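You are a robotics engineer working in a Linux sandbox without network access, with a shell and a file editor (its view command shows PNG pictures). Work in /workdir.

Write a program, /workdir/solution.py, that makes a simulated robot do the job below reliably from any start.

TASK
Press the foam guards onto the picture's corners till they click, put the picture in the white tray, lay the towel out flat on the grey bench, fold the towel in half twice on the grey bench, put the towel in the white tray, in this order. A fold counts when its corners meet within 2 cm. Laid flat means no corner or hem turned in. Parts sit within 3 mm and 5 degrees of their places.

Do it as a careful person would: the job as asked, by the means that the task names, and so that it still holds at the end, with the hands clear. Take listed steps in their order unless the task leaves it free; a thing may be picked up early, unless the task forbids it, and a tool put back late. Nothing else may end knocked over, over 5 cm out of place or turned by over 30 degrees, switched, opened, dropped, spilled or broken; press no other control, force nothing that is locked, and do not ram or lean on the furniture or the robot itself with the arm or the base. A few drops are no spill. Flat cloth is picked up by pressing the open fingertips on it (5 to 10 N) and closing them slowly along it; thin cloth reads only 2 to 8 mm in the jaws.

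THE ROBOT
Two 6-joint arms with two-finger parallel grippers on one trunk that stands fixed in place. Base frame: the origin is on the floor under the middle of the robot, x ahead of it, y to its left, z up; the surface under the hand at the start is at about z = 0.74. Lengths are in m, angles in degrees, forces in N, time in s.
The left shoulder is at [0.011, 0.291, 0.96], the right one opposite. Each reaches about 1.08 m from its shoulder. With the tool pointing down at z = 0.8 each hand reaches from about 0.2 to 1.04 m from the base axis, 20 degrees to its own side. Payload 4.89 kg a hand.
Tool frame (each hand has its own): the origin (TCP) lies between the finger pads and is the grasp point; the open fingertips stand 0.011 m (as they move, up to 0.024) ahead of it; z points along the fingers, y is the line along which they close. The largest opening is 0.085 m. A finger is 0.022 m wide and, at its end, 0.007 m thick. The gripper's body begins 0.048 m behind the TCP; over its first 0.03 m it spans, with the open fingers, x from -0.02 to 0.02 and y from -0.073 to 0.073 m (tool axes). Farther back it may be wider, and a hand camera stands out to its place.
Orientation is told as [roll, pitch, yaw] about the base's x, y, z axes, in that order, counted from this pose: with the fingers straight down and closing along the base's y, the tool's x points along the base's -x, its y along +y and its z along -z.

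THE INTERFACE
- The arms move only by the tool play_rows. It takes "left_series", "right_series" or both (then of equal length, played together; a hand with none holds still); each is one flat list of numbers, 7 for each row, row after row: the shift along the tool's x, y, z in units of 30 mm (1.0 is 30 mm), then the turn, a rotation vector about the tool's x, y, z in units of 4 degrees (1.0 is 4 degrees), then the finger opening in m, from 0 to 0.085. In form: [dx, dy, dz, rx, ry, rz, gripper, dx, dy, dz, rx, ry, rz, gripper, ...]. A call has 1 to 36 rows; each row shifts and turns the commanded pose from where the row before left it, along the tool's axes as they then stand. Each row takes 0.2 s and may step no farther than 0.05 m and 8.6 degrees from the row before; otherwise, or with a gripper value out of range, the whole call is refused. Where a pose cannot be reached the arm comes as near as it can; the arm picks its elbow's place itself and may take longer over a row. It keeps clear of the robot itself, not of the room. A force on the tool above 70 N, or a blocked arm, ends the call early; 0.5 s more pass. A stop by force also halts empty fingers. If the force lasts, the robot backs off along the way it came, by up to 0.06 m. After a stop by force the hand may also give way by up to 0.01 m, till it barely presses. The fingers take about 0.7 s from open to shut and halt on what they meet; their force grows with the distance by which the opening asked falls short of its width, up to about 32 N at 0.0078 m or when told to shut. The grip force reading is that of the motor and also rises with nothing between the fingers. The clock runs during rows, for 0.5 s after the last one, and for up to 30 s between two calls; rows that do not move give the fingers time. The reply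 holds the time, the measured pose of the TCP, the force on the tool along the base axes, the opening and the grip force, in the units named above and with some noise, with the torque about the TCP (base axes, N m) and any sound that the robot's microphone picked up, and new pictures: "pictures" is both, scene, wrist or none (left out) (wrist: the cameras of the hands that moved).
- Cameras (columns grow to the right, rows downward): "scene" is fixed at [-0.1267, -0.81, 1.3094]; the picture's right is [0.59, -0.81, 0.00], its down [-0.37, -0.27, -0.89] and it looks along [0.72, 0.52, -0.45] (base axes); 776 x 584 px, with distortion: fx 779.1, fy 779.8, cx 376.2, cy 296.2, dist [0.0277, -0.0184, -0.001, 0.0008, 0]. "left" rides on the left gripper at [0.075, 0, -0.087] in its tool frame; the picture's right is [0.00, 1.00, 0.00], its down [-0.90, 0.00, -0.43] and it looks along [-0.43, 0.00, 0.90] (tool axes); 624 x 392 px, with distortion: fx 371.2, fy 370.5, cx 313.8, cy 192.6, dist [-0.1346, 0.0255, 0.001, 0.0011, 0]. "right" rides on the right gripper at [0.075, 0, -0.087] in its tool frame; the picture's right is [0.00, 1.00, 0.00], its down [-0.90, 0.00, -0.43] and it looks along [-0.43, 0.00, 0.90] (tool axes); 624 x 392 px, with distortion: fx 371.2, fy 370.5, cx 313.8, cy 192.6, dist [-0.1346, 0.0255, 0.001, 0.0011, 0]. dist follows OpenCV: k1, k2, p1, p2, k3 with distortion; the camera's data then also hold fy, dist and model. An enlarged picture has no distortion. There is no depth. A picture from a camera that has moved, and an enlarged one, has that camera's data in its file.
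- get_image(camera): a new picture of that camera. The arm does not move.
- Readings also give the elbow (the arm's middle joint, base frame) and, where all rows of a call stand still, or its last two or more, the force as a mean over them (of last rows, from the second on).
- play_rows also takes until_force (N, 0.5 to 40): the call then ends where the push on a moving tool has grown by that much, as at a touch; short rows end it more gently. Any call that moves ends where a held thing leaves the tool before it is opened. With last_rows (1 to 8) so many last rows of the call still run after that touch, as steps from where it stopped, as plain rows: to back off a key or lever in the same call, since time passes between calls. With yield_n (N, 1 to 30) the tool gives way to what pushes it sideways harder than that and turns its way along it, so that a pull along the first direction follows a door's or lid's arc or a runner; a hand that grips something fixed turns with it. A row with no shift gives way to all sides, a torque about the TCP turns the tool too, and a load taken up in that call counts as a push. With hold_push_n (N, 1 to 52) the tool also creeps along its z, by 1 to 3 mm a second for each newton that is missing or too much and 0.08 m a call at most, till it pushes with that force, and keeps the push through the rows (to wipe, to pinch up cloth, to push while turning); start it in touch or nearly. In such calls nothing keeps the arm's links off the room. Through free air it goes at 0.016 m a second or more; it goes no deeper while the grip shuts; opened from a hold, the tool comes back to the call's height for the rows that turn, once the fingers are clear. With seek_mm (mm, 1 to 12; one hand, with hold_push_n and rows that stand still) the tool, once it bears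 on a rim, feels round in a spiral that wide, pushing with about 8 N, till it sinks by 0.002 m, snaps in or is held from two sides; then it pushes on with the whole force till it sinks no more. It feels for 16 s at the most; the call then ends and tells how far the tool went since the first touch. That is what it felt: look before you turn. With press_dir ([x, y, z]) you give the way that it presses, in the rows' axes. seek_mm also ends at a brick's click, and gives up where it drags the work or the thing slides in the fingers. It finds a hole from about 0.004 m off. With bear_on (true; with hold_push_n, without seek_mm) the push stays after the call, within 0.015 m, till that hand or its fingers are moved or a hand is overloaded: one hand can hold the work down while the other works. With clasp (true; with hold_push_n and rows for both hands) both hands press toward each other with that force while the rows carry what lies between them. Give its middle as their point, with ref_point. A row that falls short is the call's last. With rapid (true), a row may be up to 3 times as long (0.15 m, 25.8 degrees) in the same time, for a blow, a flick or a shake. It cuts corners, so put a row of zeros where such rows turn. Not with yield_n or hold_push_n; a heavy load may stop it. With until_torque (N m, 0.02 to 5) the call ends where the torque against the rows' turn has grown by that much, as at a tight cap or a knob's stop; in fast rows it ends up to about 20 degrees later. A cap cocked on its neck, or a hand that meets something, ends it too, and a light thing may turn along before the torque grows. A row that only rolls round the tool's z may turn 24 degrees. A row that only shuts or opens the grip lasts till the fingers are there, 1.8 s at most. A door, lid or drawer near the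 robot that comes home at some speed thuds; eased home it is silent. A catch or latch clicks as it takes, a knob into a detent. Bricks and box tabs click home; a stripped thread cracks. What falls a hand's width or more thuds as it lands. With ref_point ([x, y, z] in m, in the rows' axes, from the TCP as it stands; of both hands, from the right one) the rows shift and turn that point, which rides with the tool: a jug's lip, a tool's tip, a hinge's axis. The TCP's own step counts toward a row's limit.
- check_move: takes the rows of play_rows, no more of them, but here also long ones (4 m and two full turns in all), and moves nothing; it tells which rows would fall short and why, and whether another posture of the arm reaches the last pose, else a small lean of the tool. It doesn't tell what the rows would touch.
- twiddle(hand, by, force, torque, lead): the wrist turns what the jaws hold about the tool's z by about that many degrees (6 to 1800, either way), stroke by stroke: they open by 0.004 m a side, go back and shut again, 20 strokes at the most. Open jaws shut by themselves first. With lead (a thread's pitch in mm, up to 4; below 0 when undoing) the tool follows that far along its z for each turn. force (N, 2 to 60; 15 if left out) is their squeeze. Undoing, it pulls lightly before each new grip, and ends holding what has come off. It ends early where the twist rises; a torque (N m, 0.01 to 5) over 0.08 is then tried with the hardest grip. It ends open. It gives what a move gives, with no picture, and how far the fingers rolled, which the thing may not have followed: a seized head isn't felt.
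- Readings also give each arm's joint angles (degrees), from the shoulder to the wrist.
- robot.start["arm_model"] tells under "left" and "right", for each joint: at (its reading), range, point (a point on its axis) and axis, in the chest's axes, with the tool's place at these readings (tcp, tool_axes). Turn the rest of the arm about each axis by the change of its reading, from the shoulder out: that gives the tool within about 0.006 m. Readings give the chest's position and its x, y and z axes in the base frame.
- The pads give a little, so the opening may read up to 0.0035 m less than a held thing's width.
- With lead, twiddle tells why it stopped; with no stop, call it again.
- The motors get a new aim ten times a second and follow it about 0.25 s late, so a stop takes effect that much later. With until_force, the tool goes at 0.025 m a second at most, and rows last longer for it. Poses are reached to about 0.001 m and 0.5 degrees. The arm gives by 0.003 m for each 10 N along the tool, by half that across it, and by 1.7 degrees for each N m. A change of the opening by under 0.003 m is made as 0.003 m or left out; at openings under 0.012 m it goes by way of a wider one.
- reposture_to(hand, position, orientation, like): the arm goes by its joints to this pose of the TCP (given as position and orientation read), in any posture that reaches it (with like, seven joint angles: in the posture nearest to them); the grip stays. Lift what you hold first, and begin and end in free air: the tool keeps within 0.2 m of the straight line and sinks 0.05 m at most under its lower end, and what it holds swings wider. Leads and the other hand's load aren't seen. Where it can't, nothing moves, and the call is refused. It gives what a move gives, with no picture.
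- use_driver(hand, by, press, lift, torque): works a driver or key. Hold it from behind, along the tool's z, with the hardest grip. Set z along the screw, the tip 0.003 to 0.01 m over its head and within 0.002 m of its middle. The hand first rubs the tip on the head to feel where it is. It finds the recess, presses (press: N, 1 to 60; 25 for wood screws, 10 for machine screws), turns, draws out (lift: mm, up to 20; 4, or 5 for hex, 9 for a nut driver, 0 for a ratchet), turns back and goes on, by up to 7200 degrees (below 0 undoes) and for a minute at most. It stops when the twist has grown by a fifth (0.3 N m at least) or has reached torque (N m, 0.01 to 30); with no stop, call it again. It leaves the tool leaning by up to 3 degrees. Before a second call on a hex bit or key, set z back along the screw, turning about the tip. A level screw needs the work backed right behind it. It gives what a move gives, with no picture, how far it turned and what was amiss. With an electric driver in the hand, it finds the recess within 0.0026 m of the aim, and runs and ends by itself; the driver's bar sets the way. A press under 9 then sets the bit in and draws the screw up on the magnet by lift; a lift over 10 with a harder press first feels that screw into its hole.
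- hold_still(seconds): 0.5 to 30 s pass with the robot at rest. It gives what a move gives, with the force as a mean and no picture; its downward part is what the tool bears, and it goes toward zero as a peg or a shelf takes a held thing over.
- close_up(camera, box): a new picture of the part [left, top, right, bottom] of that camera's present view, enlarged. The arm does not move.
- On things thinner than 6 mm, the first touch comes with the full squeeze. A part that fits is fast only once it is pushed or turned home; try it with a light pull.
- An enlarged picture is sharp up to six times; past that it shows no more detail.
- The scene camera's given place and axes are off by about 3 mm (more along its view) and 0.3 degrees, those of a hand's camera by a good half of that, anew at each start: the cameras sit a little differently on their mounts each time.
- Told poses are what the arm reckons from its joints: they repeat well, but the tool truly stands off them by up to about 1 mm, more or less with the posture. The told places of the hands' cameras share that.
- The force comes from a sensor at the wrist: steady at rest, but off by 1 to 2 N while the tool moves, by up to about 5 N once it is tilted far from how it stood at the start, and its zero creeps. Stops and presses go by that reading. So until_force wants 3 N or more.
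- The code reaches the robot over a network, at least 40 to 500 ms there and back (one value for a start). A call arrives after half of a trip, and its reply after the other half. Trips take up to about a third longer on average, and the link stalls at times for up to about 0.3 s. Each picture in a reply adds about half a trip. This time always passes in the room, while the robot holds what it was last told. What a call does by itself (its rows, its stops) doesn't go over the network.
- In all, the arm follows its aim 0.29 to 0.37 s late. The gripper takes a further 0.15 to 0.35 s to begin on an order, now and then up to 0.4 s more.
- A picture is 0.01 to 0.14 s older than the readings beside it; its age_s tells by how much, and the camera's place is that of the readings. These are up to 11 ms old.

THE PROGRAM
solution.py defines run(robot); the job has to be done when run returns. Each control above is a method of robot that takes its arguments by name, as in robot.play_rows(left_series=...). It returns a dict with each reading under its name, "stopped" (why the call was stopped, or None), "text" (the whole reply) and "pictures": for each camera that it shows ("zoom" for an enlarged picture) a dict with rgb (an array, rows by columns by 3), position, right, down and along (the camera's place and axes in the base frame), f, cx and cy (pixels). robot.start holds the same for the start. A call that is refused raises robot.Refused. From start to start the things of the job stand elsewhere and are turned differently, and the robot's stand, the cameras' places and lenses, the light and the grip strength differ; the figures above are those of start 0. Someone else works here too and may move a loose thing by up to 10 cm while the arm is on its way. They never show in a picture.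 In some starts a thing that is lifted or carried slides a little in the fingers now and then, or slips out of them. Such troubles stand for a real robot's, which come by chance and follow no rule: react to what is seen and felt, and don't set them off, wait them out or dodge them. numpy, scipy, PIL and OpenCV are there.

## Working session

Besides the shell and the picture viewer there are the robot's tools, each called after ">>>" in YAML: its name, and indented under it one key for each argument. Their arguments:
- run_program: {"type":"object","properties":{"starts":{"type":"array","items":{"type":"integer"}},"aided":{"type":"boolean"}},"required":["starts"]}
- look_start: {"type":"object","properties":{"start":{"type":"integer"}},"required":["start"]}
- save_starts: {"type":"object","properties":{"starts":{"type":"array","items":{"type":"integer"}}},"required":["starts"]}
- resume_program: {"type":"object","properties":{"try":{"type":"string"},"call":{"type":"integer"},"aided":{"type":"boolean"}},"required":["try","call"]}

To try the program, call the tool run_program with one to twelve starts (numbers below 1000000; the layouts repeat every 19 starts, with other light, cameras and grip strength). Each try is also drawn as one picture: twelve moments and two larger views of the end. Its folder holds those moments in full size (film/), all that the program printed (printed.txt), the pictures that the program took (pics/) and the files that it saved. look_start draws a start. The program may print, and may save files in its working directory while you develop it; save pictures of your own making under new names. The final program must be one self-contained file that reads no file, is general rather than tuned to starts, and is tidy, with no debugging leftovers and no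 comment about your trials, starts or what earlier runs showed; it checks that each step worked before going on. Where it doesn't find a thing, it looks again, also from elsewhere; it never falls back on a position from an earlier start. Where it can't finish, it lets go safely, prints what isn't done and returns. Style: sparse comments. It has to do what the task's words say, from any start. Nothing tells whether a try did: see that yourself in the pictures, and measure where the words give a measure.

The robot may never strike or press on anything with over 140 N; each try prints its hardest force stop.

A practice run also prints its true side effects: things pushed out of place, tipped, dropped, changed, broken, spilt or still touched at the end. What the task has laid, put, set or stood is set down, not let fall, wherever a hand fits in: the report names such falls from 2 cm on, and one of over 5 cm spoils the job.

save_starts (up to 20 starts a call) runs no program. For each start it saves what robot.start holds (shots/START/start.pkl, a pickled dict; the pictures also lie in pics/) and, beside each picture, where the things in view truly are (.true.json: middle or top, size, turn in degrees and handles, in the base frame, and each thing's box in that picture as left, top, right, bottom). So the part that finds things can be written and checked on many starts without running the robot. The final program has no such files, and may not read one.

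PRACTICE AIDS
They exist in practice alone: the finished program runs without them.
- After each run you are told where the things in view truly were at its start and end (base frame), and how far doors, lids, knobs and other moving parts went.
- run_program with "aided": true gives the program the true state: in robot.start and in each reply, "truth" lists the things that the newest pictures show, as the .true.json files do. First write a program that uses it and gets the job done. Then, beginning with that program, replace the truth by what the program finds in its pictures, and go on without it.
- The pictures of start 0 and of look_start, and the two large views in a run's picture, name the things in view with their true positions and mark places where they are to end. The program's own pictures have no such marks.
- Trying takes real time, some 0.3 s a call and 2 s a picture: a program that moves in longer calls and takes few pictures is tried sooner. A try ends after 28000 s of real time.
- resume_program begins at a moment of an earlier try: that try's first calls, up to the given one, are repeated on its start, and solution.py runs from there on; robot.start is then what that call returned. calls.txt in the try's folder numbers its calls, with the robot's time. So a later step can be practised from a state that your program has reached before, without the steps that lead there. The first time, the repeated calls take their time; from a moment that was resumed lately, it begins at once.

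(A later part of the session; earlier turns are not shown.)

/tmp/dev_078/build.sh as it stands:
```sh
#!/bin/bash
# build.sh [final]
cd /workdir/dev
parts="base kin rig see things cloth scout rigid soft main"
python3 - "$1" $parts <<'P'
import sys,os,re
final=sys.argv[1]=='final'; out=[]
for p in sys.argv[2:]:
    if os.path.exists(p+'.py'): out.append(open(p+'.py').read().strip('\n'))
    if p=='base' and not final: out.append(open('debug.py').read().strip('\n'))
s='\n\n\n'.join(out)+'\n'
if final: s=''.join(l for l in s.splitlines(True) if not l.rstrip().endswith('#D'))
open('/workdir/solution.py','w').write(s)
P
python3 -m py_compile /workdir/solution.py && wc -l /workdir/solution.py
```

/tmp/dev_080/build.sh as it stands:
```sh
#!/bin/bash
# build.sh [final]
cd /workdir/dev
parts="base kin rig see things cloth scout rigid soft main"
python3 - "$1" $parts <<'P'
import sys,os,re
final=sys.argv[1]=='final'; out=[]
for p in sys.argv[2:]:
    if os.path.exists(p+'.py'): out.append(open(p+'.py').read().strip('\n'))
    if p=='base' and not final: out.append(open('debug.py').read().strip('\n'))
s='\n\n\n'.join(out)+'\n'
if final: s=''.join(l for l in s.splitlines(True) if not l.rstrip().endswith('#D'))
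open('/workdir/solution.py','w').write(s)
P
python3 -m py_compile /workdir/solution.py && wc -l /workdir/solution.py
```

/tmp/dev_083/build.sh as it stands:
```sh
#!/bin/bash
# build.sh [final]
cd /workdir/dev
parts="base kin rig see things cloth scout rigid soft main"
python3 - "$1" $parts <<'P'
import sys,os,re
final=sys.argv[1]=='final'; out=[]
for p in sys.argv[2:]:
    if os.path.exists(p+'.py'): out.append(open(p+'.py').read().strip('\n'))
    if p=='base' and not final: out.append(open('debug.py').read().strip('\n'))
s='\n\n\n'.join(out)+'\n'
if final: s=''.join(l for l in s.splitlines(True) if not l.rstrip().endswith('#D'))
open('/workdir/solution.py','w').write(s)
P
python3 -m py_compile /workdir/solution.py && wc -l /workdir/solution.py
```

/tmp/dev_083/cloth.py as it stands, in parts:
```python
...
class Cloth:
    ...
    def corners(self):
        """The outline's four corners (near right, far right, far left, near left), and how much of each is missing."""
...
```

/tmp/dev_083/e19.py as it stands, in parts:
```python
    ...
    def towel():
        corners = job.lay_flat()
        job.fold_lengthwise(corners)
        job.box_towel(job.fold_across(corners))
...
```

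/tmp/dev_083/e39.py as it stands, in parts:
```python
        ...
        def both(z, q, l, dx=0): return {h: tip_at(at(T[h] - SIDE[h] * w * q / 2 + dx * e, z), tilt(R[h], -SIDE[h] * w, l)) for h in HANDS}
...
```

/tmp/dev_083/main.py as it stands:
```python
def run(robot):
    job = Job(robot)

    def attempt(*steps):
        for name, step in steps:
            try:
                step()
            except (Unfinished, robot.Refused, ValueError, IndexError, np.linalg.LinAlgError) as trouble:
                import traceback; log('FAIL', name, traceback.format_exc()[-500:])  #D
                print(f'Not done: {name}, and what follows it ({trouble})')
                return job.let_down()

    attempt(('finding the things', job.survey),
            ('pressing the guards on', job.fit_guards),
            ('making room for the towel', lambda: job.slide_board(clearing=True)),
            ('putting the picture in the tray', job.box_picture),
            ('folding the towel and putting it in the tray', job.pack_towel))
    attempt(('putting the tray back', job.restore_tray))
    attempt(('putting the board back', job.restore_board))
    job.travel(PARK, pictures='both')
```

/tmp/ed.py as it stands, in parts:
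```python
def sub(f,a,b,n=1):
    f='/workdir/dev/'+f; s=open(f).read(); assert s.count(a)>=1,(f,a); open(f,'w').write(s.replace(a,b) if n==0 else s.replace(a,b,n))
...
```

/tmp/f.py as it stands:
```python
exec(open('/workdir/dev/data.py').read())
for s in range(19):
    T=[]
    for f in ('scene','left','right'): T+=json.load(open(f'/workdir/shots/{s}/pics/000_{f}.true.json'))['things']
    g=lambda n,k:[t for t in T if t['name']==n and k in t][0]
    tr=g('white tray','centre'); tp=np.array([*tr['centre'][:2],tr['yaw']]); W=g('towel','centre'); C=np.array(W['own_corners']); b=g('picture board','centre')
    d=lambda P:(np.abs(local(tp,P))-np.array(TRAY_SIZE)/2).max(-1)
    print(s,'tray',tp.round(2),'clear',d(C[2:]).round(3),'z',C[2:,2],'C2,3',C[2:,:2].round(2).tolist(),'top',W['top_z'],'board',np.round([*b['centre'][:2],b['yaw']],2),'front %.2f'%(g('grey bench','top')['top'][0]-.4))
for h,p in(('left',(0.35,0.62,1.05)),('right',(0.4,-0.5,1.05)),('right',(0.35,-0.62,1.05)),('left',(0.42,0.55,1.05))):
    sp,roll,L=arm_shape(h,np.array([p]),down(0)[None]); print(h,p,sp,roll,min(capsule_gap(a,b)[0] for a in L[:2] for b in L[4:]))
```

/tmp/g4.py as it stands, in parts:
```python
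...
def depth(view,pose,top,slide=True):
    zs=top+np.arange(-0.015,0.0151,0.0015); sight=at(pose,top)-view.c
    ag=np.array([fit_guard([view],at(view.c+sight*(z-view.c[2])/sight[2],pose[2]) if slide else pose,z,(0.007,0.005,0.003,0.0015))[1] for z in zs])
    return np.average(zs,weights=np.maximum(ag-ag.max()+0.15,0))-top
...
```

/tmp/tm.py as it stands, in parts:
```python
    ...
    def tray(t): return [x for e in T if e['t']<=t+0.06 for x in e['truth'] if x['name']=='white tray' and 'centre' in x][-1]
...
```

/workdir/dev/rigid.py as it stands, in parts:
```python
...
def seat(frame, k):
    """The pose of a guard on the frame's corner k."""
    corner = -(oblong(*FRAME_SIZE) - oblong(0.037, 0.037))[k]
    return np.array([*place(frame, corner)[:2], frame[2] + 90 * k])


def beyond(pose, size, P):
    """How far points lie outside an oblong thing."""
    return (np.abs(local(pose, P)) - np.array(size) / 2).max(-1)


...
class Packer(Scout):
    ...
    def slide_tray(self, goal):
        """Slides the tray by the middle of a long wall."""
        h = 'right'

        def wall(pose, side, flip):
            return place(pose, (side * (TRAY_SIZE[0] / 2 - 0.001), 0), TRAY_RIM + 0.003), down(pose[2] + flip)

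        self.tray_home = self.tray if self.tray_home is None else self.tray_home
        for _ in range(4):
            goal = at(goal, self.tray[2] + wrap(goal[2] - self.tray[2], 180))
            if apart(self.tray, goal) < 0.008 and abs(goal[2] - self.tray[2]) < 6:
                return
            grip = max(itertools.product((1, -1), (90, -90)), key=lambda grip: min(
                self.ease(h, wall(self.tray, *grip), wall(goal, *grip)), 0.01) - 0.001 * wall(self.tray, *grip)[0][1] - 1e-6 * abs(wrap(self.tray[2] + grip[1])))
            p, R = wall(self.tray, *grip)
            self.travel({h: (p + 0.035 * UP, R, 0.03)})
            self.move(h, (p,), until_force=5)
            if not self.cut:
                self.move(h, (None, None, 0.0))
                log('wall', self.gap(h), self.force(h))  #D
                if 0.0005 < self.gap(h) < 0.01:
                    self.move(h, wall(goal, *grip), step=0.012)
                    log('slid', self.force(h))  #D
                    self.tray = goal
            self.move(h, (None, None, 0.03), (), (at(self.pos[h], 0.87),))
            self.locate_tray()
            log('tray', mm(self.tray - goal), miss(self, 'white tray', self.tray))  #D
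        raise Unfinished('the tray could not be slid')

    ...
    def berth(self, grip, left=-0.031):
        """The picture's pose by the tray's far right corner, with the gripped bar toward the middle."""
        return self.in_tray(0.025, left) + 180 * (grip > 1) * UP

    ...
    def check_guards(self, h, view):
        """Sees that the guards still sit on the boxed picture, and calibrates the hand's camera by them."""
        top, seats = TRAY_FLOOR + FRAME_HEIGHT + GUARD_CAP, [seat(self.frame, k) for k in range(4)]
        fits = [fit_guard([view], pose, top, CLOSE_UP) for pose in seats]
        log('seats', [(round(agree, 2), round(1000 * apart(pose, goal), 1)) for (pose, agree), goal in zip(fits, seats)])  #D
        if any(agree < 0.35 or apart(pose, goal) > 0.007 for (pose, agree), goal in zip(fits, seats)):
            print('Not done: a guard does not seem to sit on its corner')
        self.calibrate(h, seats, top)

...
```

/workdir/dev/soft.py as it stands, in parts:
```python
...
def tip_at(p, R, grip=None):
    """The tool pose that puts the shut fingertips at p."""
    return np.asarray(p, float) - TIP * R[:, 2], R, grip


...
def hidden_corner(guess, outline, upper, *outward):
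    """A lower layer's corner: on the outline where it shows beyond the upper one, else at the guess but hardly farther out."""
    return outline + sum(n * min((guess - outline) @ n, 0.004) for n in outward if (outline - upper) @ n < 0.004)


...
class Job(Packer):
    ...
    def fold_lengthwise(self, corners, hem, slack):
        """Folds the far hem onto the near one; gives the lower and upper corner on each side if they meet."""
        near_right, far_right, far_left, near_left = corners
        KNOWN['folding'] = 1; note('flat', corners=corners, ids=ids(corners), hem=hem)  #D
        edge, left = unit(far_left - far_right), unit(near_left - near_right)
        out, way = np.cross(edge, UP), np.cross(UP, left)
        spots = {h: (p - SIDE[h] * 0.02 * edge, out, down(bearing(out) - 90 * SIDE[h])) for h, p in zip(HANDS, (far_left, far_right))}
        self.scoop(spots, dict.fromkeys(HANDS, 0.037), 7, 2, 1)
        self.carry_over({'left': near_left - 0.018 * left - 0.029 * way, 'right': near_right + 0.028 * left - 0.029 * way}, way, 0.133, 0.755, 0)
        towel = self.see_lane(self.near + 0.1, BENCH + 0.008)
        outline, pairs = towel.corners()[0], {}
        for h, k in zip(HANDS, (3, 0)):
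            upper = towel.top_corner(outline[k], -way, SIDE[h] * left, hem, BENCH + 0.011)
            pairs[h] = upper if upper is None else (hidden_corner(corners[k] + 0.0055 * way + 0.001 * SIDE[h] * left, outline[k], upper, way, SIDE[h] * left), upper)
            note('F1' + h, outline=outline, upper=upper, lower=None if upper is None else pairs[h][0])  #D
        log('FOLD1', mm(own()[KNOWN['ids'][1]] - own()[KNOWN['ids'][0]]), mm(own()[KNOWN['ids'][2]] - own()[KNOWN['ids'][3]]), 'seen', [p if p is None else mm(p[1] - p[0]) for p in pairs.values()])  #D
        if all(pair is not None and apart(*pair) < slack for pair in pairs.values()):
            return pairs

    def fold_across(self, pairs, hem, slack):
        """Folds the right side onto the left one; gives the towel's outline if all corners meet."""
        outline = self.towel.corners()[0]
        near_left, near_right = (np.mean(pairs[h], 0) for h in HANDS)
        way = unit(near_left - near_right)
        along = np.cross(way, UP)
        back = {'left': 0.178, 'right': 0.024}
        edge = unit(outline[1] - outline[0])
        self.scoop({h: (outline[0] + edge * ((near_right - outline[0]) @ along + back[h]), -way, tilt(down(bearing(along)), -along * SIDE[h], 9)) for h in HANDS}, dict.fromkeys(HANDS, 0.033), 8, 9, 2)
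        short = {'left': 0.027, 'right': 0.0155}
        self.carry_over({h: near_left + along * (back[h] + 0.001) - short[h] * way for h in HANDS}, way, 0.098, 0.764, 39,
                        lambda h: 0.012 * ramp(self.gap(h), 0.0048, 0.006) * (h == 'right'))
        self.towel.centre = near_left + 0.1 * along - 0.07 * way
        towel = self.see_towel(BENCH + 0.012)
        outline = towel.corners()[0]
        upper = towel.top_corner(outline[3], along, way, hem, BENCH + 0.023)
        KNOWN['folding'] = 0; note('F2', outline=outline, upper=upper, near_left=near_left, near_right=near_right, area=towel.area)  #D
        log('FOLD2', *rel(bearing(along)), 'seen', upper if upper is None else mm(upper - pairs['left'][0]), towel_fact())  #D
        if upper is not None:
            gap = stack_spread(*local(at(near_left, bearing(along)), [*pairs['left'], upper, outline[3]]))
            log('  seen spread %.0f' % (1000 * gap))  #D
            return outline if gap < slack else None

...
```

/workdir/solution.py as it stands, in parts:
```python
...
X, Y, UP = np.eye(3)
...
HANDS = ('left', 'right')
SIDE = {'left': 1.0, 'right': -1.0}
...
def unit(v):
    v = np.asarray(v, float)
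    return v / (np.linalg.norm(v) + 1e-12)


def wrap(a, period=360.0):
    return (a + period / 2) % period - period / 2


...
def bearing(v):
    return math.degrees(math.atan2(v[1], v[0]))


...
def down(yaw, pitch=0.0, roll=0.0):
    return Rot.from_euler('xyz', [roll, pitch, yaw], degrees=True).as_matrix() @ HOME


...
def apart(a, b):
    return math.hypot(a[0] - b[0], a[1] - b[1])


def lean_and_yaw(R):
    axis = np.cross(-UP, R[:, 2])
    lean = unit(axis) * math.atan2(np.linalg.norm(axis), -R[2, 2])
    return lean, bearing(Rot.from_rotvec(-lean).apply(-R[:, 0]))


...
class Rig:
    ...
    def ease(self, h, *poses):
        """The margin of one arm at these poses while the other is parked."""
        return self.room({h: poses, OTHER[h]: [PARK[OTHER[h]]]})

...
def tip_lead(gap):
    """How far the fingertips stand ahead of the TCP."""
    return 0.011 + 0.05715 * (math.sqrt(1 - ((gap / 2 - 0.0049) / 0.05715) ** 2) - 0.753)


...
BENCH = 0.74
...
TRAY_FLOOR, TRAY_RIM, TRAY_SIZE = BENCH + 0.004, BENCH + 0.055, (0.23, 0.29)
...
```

```bash
cd /workdir; cat > /tmp/p.py <<'E'
exec(open('/tmp/ed.py').read())
sub('soft.py',"near_left - 0.018 * left","near_left - 0.021 * left")
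sub('soft.py',"'right': 0.0155}","'right': 0.017}")
sub('soft.py',"(back[h] + 0.001)","(back[h] + 0.002)")
sub('rigid.py',"agree < 0.35 or apart(pose, goal) > 0.007","agree < 0.25 or apart(pose, goal) > 0.007")
E
cd dev; python3 /tmp/p.py; cd ..; dev/build.sh final; cat dev/kin.py dev/see.py; python3 -m pyflakes solution.py 2>&1 | head; grep -n "log(\|KNOWN\|note(\|open(" solution.py | head
```

```text
1572 /workdir/solution.py
BASE = {h: np.array([0.06, 0.42 * SIDE[h], 0.96]) for h in HANDS}
SHELF_SETBACK, SHELF_UNDERSIDE, BENCH_DEPTH = 0.445, 1.35, 0.8
PARK = {h: (np.array([0.36, 0.58 * SIDE[h], 1.05]), down(0)) for h in HANDS}


def norm(v):
    return np.linalg.norm(v, axis=-1, keepdims=True)


def dot(a, b):
    return np.sum(a * b, -1, keepdims=True)


def arm_shape(h, p, R):
    """For tool poses (N x 3, N x 3 x 3): the spare reach, the last joint's angle and capsules round the links."""
    s, shoulder = -SIDE[h], BASE[h]
    x, y, z = R[..., 0], R[..., 1], R[..., 2]
    wrist = p - 0.242 * z
    d = wrist - shoulder
    rho = np.maximum(np.hypot(d[:, 0], d[:, 1]), 0.135)
    a = np.arctan2(d[:, 1], d[:, 0]) - s * np.arcsin(0.134 / rho)
    f = np.stack([np.cos(a), np.sin(a), 0 * a], -1)
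    n = np.cross(UP, f)
    u = np.cross(z, n)
    u /= norm(u) + 1e-9
    knuckle = wrist - 0.1 * u
    n = n * s
    span = knuckle - 0.134 * n - shoulder
    D = norm(span)
    slope = np.arctan2(span[:, 2:], dot(span, f)) + np.arccos(np.clip((0.425 ** 2 + D ** 2 - 0.392 ** 2) / (0.85 * D), -1, 1))
    elbow = shoulder + 0.425 * (np.cos(slope) * f + np.sin(slope) * UP)
    roll = np.degrees(np.arctan2(dot(np.cross(-x, u), z), dot(-x, u)))[:, 0]
    lens = p + 0.075 * x - 0.087 * z
    links = [(shoulder + 0.138 * n, elbow + 0.138 * n, 0.082), (shoulder - 0.1 * UP + 0 * n, shoulder + 0.138 * n, 0.087),
             (elbow + 0.02 * n, elbow + 0.147 * n, 0.055), (elbow + 0.007 * n, knuckle - 0.127 * n, 0.04),
             (knuckle - 0.147 * n, knuckle, 0.04), (knuckle - 0.01 * u, wrist + 0.01 * u, 0.04),
             (wrist - 0.02 * z, p - 0.09 * z, 0.043), (lens, lens - 0.02 * x - 0.03 * z, 0.025),
             (p - 0.055 * z - 0.04 * y, p - 0.055 * z + 0.04 * y, 0.025), (p - 0.055 * z, p + 0.01 * z, 0.02)]
    return 0.817 - D[:, 0], roll, links


def last_joint(h, p, R):
    return arm_shape(h, p[None], R[None])[1][0]


def capsule_gap(a, b):
    (p, p1, r), (q, q1, s) = a, b
    u, v, w = p1 - p, q1 - q, p - q
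    uu, uv, vv, uw, vw = dot(u, u), dot(u, v), dot(v, v), dot(u, w), dot(v, w)
    i = np.clip((uv * vw - vv * uw) / (uu * vv - uv * uv + 1e-12), 0, 1)
    j = np.clip((uv * i + vw) / vv, 0, 1)
    i = np.clip((uv * j - uw) / uu, 0, 1)
    return norm(w + i * u - j * v)[:, 0] - r - s


def headroom(link, front):
    """How far a link stays from the shelf over the bench and from the wall behind it."""
    a, b, radius = link
    x, _, z = (a - front * X + np.linspace(0, 1, 5)[:, None, None] * (b - a)).T
    return np.minimum(np.maximum(SHELF_SETBACK - x, SHELF_UNDERSIDE - z), BENCH_DEPTH - x).min() - radius
EITHER, AROUND, BODY = range(3)


def ramp(x, low, high):
    return np.clip((x - low) / (high - low), 0, 1).astype(np.float32)


def oblong(a, b):
    return np.array([[a, b], [-a, b], [-a, -b], [a, -b]]) / 2


def place(pose, points, z=0.0):
    """Points of a thing at pose (x, y, yaw) in the base frame."""
    points = np.asarray(points, float)
    return at(pose, 0) + points[..., :1] * heading(pose[2]) + points[..., 1:2] * heading(pose[2] + 90) + np.multiply.outer(z, UP)


def local(pose, P):
    return (np.asarray(P, float)[..., :2] - pose[:2]) @ np.array([heading(pose[2])[:2], heading(pose[2] + 90)[:2]]).T


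def tip_lead(gap):
    """How far the fingertips stand ahead of the TCP."""
    return 0.011 + 0.05715 * (math.sqrt(1 - ((gap / 2 - 0.0049) / 0.05715) ** 2) - 0.753)


class View:
    """A hand camera's picture with its colours sorted out."""

    def __init__(self, pic, tool, gap, white=None, mount=np.zeros(6)):
        self.rgb = np.ascontiguousarray(pic['rgb'][..., :3]).astype(np.uint8)
        self.c = np.array(pic['position'], float)
        u, _, vt = np.linalg.svd(np.array([pic['right'], pic['down'], pic['along']], float))
        self.c += mount[:3] @ u @ vt
        self.A = Rot.from_rotvec(-mount[3:]).as_matrix() @ u @ vt
        self.K = np.array([[pic['f'], 0, pic['cx']], [0, pic.get('fy', pic['f']), pic['cy']], [0, 0, 1.0]])
        self.dist = np.array(pic['dist'] if pic.get('dist') is not None else [0.0] * 5, float)
        self.free = self.beside_fingers(tool, gap)
        soft = cv2.GaussianBlur(self.rgb.astype(np.float32), (0, 0), 0.8) + 4
        self.white = self.bench_colour(soft) if white is None else white
        r, g, b = cv2.split(soft / self.white.astype(np.float32))
        rg, gb = np.log(r / g), np.log(g / b)
        self.light = (r + g + b) / 3
        self.warm = rg + gb
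        self.cool = b - r
        self.rusty = ramp(rg, -0.08, 0.3)
        self.red = ramp(rg - gb, 0.2, 0.4)
        self.blue = ramp(self.cool, 0.4, 0.6) * ramp(self.warm, -0.4, -0.6)
        self.brown = ramp(rg, 0.05, 0.2) * (1 - self.red) * ramp(gb, 0.5, 0.4)
        self.grey = ramp(np.hypot(rg, gb), 0.2, 0.12) * ramp(self.light, 0.5, 0.72)
        near = cv2.GaussianBlur(self.red, (0, 0), 10) + 1e-4
        self.cream = ramp(self.light * near / (cv2.GaussianBlur(r * self.red, (0, 0), 10) + 2e-4), 0.88, 1.06) * (1 - self.red)
        self.dark = -self.light
        self.slate = np.maximum(ramp(self.light, 0.75, 0.6) * ramp(rg, 0.06, 0.0), self.blue)
        self.line = ramp(cv2.morphologyEx(np.log(self.light), cv2.MORPH_TOPHAT, np.ones((7, 7))), 0.02, 0.14)
        self.bare = self.free * (cv2.morphologyEx(self.red, cv2.MORPH_CLOSE, np.ones((15, 15))) < 0.5)
        self.plain = self.bare * (cv2.dilate(self.blue, np.ones((5, 5))) < 0.5)

    def beside_fingers(self, tool, gap):
        p, R = tool
        free = np.ones(self.rgb.shape[:2], np.float32)
        tip, y = tip_lead(gap), gap / 2
        pad = [(0.013, y - 0.001, tip + 0.002), (0.013, y + 0.010, tip + 0.002), (0.013, y - 0.001, tip - 0.04), (0.013, y + 0.017, tip - 0.04)]
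        link = [(0.016, y - 0.001, tip - 0.036), (0.016, y + 0.027, tip - 0.03), (0.02, 0.012 + y / 3, -0.035), (0.02, 0.045 + y * 0.7, -0.035)]
        for side in (1, -1):
            for part in (pad, link):
                uv = self.project(p + np.array([(s * a, side * b, c) for a, b, c in part for s in (1, -1)]) @ R.T, clip=False)
                cv2.fillConvexPoly(free, cv2.convexHull(np.int32(uv.round())), 0)
        return free

    def bench_colour(self, soft):
        px = soft[self.free > 0][::7]
        px = px[px.mean(1) > np.percentile(px.mean(1), 35)]
        tint = np.log(px[:, :2] / px[:, 1:])
        count, xs, ys = np.histogram2d(*tint.T, bins=50, range=[[-0.2, 0.3]] * 2)
        i, j = np.unravel_index(np.argmax(cv2.GaussianBlur(count, (0, 0), 2)), count.shape)
        return np.median(px[np.hypot(tint[:, 0] - xs[i], tint[:, 1] - ys[j]) < 0.05], 0)

    def project(self, P, clip=True):
        q = (np.asarray(P, float) - self.c) @ self.A.T
        z = np.maximum(q[..., 2], 1e-6)
        x, y = q[..., 0] / z, q[..., 1] / z
        r2 = x * x + y * y
        k1, k2, p1, p2, k3 = self.dist
        off = ((q[..., 2] < 0.01) | (r2 > 1.6)) & clip
        r2 = np.minimum(r2, 1.6)
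        k = 1 + r2 * (k1 + r2 * (k2 + r2 * k3))
        u = (x * k + 2 * p1 * x * y + p2 * (r2 + 2 * x * x)) * self.K[0, 0] + self.K[0, 2]
        v = (y * k + p1 * (r2 + 2 * y * y) + 2 * p2 * x * y) * self.K[1, 1] + self.K[1, 2]
        return np.stack([np.where(off, -1e4, u), np.where(off, -1e4, v)], -1)

    def sample(self, P, layer):
        uv = self.project(P).astype(np.float32)
        return cv2.remap(getattr(self, layer), uv[..., 0], uv[..., 1], cv2.INTER_LINEAR)


class Chart:
    """A level sheet at height z on which views are drawn; rows run along x, columns along y."""

    def __init__(self, views, centre, half, res, z):
        self.views, self.res, self.z = views, res, z
        half = np.broadcast_to(half, 2)
        self.origin = np.asarray(centre, float)[:2] - half
        self.P = self.point(np.moveaxis(np.indices(np.int32(2 * half / res) + 1), 0, -1))

    def point(self, ij):
        xy = self.origin + np.asarray(ij, float) * self.res
        return np.concatenate([xy, np.full(xy.shape[:-1] + (1,), self.z)], -1)

    def pixels(self, P):
        return np.int32(np.round((np.asarray(P, float)[..., :2] - self.origin) / self.res))[..., ::-1].copy()

    def draw(self, layer, where='free', P=None):
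        total, seen, P = 0, 0, self.P if P is None else P
        for view in self.views:
            w = (view.sample(P, where) > 0.99) * ((view.c[2] - self.z) / np.linalg.norm(P - view.c, axis=-1)) ** 8
            total, seen = total + w * view.sample(P, layer), seen + w
        return (total / np.maximum(seen, 1e-9)).astype(np.float32), (seen > 0).astype(np.float32)


def search(chart, image, seen, shape, yaws, count=1):
    """The poses at which the shape's body stands out most from its surround, each with its contrast.
    A shape is a list of outlines, the outermost first, each labelled BODY, AROUND or EITHER."""
    n = int(np.linalg.norm(shape[0][0], axis=1).max() / chart.res) + 1
    best, best_yaw = np.full(image.shape, -9.0, np.float32), np.zeros(image.shape)
    for yaw in yaws:
        stencil = np.zeros((2 * n + 1, 2 * n + 1), np.uint8)
        for outline, label in shape:
            ij = place((0, 0, yaw), outline)[:, 1::-1] / chart.res + n
            cv2.fillPoly(stencil, [np.int32(ij * 16)], label, shift=4)
        means, share = [], 1.0
        for label in (BODY, AROUND):
            k = np.float32(stencil == label)
            k /= k.sum()
            part = np.maximum(cv2.filter2D(seen, -1, k, borderType=cv2.BORDER_CONSTANT), 1e-3)
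            means.append(cv2.filter2D(image * seen, -1, k, borderType=cv2.BORDER_CONSTANT) / part)
            share = share * np.minimum(part / 0.75, 1)
        score = (means[0] - means[1]) * share
        best_yaw[score > best] = yaw
        best = np.maximum(best, score)
    found = []
    for _ in range(count):
        ij = np.unravel_index(np.argmax(best), best.shape)
        found.append((np.array([*chart.point(ij)[:2], best_yaw[ij]]), float(best[ij])))
        best[np.linalg.norm(chart.P - chart.P[ij], axis=-1) < 0.6 * np.ptp(shape[1][0], axis=0).min()] = -9
    return found


def refine(views, layer, pose, edges, reaches, least, where='free'):
    """Fits the pose to the steps down in a layer across edges (from, to, top z, foot z; the thing on their left).
    Gives the pose and the share of the edges in sight that agree."""
    points, normals, heights = [], [], []
    for a, b, top, foot in edges:
        a, b = np.array(a, float), np.array(b, float)
        for t in np.linspace(0, 1, int(np.linalg.norm(b - a) / 0.002) + 2):
            points.append(a + t * (b - a))
            normals.append(unit([b[1] - a[1], a[0] - b[0]]))
            heights.append((top, foot))
    points, normals, heights = np.array(points), np.array(normals), np.array(heights)
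    pose, agree = np.array(pose, float), 0.0
    for reach in reaches:
        n = place((0, 0, pose[2]), normals)
        offsets = np.linspace(-1, 1, 41) * (reach + 0.002)
        k = max(1, round(0.0012 / (offsets[1] - offsets[0])))
        rows, misses, weights, shown = [], [], [], 0
        for view in views:
            facing = np.sum((view.c - place(pose, points)) * n, 1) > 0
            P = place(pose, points, np.where(facing, heights[:, 1], heights[:, 0]))
            lines = P[:, None] + offsets[:, None] * n[:, None]
            profile = cv2.GaussianBlur(view.sample(lines, layer), (2 * k + 1, 1), 0)
            step = profile[:, :-2 * k] - profile[:, 2 * k:]
            peak = np.maximum(step - 0.7 * step.max(1, keepdims=True), 0) + 1e-9
            peak *= np.abs(np.arange(step.shape[1]) - step.argmax(1)[:, None]) <= 2 * k
            clear = view.sample(lines, where).min(1) > 0.99
            shown += clear.sum()
            arm = P - at(pose, 0)
            rows.append(np.c_[n[:, :2], arm[:, 0] * n[:, 1] - arm[:, 1] * n[:, 0]])
            misses.append(peak @ offsets[k:-k] / (peak.sum(1) + 1e-12))
            weights.append(clear * ramp(step.max(1), least / 2, least * 1.5))
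        J, miss, weight = np.vstack(rows), np.concatenate(misses), np.concatenate(weights)
        change = np.zeros(3)
        for scale in (reach, reach / 2, reach / 4, reach / 4):
            w = weight / (1 + ((miss - J @ change) / scale) ** 2) ** 2
            change = np.linalg.solve(J.T @ (J * w[:, None]) + np.diag([0.3, 0.3, 0.0003]), J.T @ (w * miss))
        pose += [change[0], change[1], math.degrees(change[2])]
        agree = np.sum((weight > 0.5) & (np.abs(miss - J @ change) < 0.6 * reach)) / max(shown, 0.3 * len(points))
    return pose, agree
python3.13: No module named pyflakes
282:        rg, gb = np.log(r / g), np.log(g / b)
295:        self.line = ramp(cv2.morphologyEx(np.log(self.light), cv2.MORPH_TOPHAT, np.ones((7, 7))), 0.02, 0.14)
314:        tint = np.log(px[:, :2] / px[:, 1:])
```

```bash
cd /workdir; sed -i "s/job.travel(PARK, pictures='both')/job.travel(PARK)/" dev/main.py; dev/build.sh final; python3 - <<'E'
import ast,re,collections
s=open('/workdir/solution.py').read(); t=ast.parse(s)
words=collections.Counter(re.findall(r'[A-Za-z_]\w*',s))
print('once:',[n.name for n in ast.walk(t) if isinstance(n,(ast.FunctionDef,ast.ClassDef)) and words[n.name]<2])
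print('consts:',[n.id for st in t.body if isinstance(st,ast.Assign) for n in ast.walk(st) if isinstance(n,ast.Name) and isinstance(n.ctx,ast.Store) and words[n.id]<2])
for f in ast.walk(t):
    if isinstance(f,ast.FunctionDef):
        st={n.id for n in ast.walk(f) if isinstance(n,ast.Name) and isinstance(n.ctx,ast.Store)}|{a.arg for a in f.args.args}
        ld={n.id for n in ast.walk(f) if isinstance(n,ast.Name) and isinstance(n.ctx,ast.Load)}
        if st-ld-{'_','self'}: print(f.name,st-ld-{'_','self'})
at={n.attr for n in ast.walk(t) if isinstance(n,ast.Attribute) and isinstance(n.ctx,ast.Store)}; ld={n.attr for n in ast.walk(t) if isinstance(n,ast.Attribute) and isinstance(n.ctx,ast.Load)}
print('attrs',[a for a in at-ld if "'%s'"%a not in s])
import builtins,symtable
g={n for n in dir(builtins)}|{x.get_name() for x in symtable.symtable(s,'s','exec').get_symbols() if x.is_assigned() or x.is_imported() or x.is_namespace()}
def walk(tb):
    for x in tb.get_symbols():
        if x.is_global() and x.is_referenced() and x.get_name() not in g: print('undefined',tb.get_name(),x.get_name())
    for c in tb.get_children(): walk(c)
walk(symtable.symtable(s,'s','exec'))
print(max(map(len,s.split('\n'))), sum(len(l)>150 for l in s.split('\n')))
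E
tail -22 solution.py; grep -n "#" solution.py | head
```

```text
1572 /workdir/solution.py
once: []
consts: []
attrs []
200 16
                self.move(h, (None, None, min(self.gap(h) + 0.025, OPEN)), (), (at(self.pos[h], 0.9),))


def run(robot):
    job = Job(robot)

    def attempt(*steps):
        for name, step in steps:
            try:
                step()
            except (Unfinished, robot.Refused, ValueError, IndexError, np.linalg.LinAlgError) as trouble:
                print(f'Not done: {name}, and what follows it ({trouble})')
                return job.let_down()

    attempt(('finding the things', job.survey),
            ('pressing the guards on', job.fit_guards),
            ('making room for the towel', lambda: job.slide_board(clearing=True)),
            ('putting the picture in the tray', job.box_picture),
            ('folding the towel and putting it in the tray', job.pack_towel))
    attempt(('putting the tray back', job.restore_tray))
    attempt(('putting the board back', job.restore_board))
    job.travel(PARK)
```

```bash
cd /workdir/dev; for f in base kin rig see things cloth scout rigid soft main; do awk -v f=$f 'length>145 && !/#D *$/ {print f":"NR":"$0}' $f.py; done
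```

```text
cloth:127:            lines = [map_coordinates(red, [rows + d / res, np.arange(n, len(t))], order=1) > 0.5 for d in (-0.005, -0.002, 0.002, 0.005, -0.013, 0.013)]
rigid:176:                strays = {k: apart(guards[n][0], self.stock(k)) * (apart(guards[n][0], seat(self.frame, k)) > 0.035) for k in {0, 1, 2, 3} - self.clicked}
rigid:349:                self.ease(h, wall(self.tray, *grip), wall(goal, *grip)), 0.01) - 0.001 * wall(self.tray, *grip)[0][1] - 1e-6 * abs(wrap(self.tray[2] + grip[1])))
rigid:396:            if inside and (attempt > 1 or apart(self.frame, self.berth(grip)) < 0.015 and abs(wrap(self.frame[2] - self.berth(grip)[2], 180)) < 10):
rigid:418:        self.frame = at(self.pos[h] - (FRAME_SIZE[1] - BAR) / 2 * self.rot[h][:, 1] * (1, -1, -1, 1)[grip], lean_and_yaw(self.rot[h])[1] - 180 * (grip % 2))
rigid:439:                         end[0] - min(self.front + 0.07, start[0]), beyond(self.tray, TRAY_SIZE, rim).min() - 0.02, self.front + 0.62 - rim[..., 0].max())
rigid:454:            legs = [math.copysign(max(abs(d), 0.004), d) * heading(self.board[2] + 90 * axis) for axis, d in enumerate(off) if abs(d) > 0.008 or abs(twist) >= 8]
soft:15:    return {h: tip_at(place(pose, hold, z) + SIDE[h] * wider * left, tilt(down(pose[2]), -SIDE[h] * left, lean), grip) for h, hold in zip(HANDS, holds)}
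soft:67:            self.go(*[{h: (None, None, w) for h in spots} for w in (*np.arange(opening - 0.006, 0.011, -0.006), 0.0)], hold_push_n=7 + 2 * attempt)
soft:93:                self.move('left', tip_at(at(spot + 0.3 * reach * way, 0.84), self.rot['left']), tip_at(at(spot + reach * way, 0.82), self.rot['left']), step=0.02)
soft:152:        self.go(both(x, 0.75, width + 0.02, 0, 0.03, rows=3), both(x, 0.746, min(width + 0.04, wide)), both(x, 0.746, wide, step=0.01), both(x, 0.83, wide))
soft:157:        self.move(h, (at(self.pos[h], 1.0),), *[tip_at((x, self.lane + SIDE[h] * y, z), down(0)) for y, z in ((0.1, 1.22), (-0.1, 1.22), (-0.12, 1.05), (0.1, 0.8))], step=0.03)
soft:197:        spots = {h: (near_left + back * along + 0.028 * way, tilt(down(bearing(along)), -along * SIDE[h], 9)) for h, back in zip(HANDS, (0.18, 0.027))}
soft:209:        spots = {h: (place(at(p, bearing(along)), (0.018, -0.027 * SIDE[h])), down(bearing(along))) for h, p in zip(HANDS, (near_left, near_right))}
soft:222:            return at(p - out * depth[h], BENCH + inner + rise) + (out * math.sqrt(1 - sin ** 2) - UP * sin) * opening / 2 - tip_lead(opening) * R[:, 2], R
soft:268:            pairs[h] = upper if upper is None else (hidden_corner(corners[k] + 0.0055 * way + 0.001 * SIDE[h] * left, outline[k], upper, way, SIDE[h] * left), upper)
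soft:282:        self.scoop({h: (outline[0] + edge * ((near_right - outline[0]) @ along + back[h]), -way, tilt(down(bearing(along)), -along * SIDE[h], 9)) for h in HANDS}, dict.fromkeys(HANDS, 0.033), 8, 9, 2)
soft:311:        edges = {'left': near_left + (0.042 + (bottom - near_left) @ heading(yaw)) * unit(far_left - near_left), 'right': near_right + 0.15 * unit(far_right - near_right)}
soft:369:        return 0.019 < towel.area < 0.038 and beyond(self.tray, TRAY_SIZE, towel.outline).max() < 0.008 and (upper is None or apart(upper, corners[3]) < 0.03)
```

```bash
cd /workdir; cp solution.py /tmp/before.py; cat > /tmp/p.py <<'E'
exec(open('/tmp/ed.py').read())
def brk(f,a,b,ind):
    "break the line between a and b"
    sub(f,a+' '+b,a+'\n'+' '*ind+b)
brk('cloth.py',"order=1) > 0.5","for d in (-0.005",21)
brk('rigid.py',"seat(self.frame, k)) > 0.035)","for k in {0, 1, 2, 3}",26)
sub('rigid.py',"""key=lambda grip: min(
                self.ease(h, wall(self.tray, *grip), wall(goal, *grip)), 0.01) - 0.001 * wall(self.tray, *grip)[0][1] - 1e-6""","""key=lambda grip: (
                min(self.ease(h, wall(self.tray, *grip), wall(goal, *grip)), 0.01)
                - 0.001 * wall(self.tray, *grip)[0][1] - 1e-6""")
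sub('rigid.py',"abs(wrap(self.tray[2] + grip[1])))","abs(wrap(self.tray[2] + grip[1]))))")
brk('rigid.py',"self.berth(grip)) < 0.015","and abs(wrap(self.frame[2]",27)
brk('rigid.py',"(1, -1, -1, 1)[grip],","lean_and_yaw(self.rot[h])[1] - 180",24)
brk('rigid.py',"rim).min() - 0.02,","self.front + 0.62",25)
brk('rigid.py',"90 * axis)","for axis, d in enumerate(off)",20)
brk('soft.py',"-SIDE[h] * left, lean), grip)","for h, hold in zip",12)
brk('soft.py',"0.011, -0.006), 0.0)],","hold_push_n=7 + 2",20)
brk('soft.py',"0.84), self.rot['left']),","tip_at(at(spot + reach * way, 0.82)",26)
brk('soft.py',"min(width + 0.04, wide)),","both(x, 0.746, wide, step=0.01)",16)
brk('soft.py',"z), down(0))","for y, z in ((0.1, 1.22)",47)
brk('soft.py',"-along * SIDE[h], 9))","for h, back in zip(HANDS, (0.18",17)
brk('soft.py',"down(bearing(along)))","for h, p in zip(HANDS, (near_left, near_right))",17)
sub('soft.py',"return at(p - out * depth[h], BENCH + inner + rise) + (out * math.sqrt(1 - sin ** 2) - UP * sin) * opening / 2 - tip_lead(opening) * R[:, 2], R","return (at(p - out * depth[h], BENCH + inner + rise) + (out * math.sqrt(1 - sin ** 2) - UP * sin) * opening / 2\n                    - tip_lead(opening) * R[:, 2], R)")
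sub('soft.py',"upper if upper is None else (hidden_corner(corners[k]","upper if upper is None else (\n                hidden_corner(corners[k]")
brk('soft.py',"-along * SIDE[h], 9))","for h in HANDS}, dict.fromkeys(HANDS, 0.033)",20)
brk('soft.py',"unit(far_left - near_left),","'right': near_right + 0.15",17)
sub('soft.py',"return 0.019 < towel.area < 0.038 and beyond(self.tray, TRAY_SIZE, towel.outline).max() < 0.008 and (upper is None or apart(upper, corners[3]) < 0.03)","return (0.019 < towel.area < 0.038 and beyond(self.tray, TRAY_SIZE, towel.outline).max() < 0.008\n                and (upper is None or apart(upper, corners[3]) < 0.03))")
E
cd dev; python3 /tmp/p.py; cd ..; dev/build.sh final; python3 -c "
import ast
print(ast.dump(ast.parse(open('/tmp/before.py').read()))==ast.dump(ast.parse(open('/workdir/solution.py').read())))"; cp solution.py /tmp/final_085.py
```

```text
1591 /workdir/solution.py
True
```

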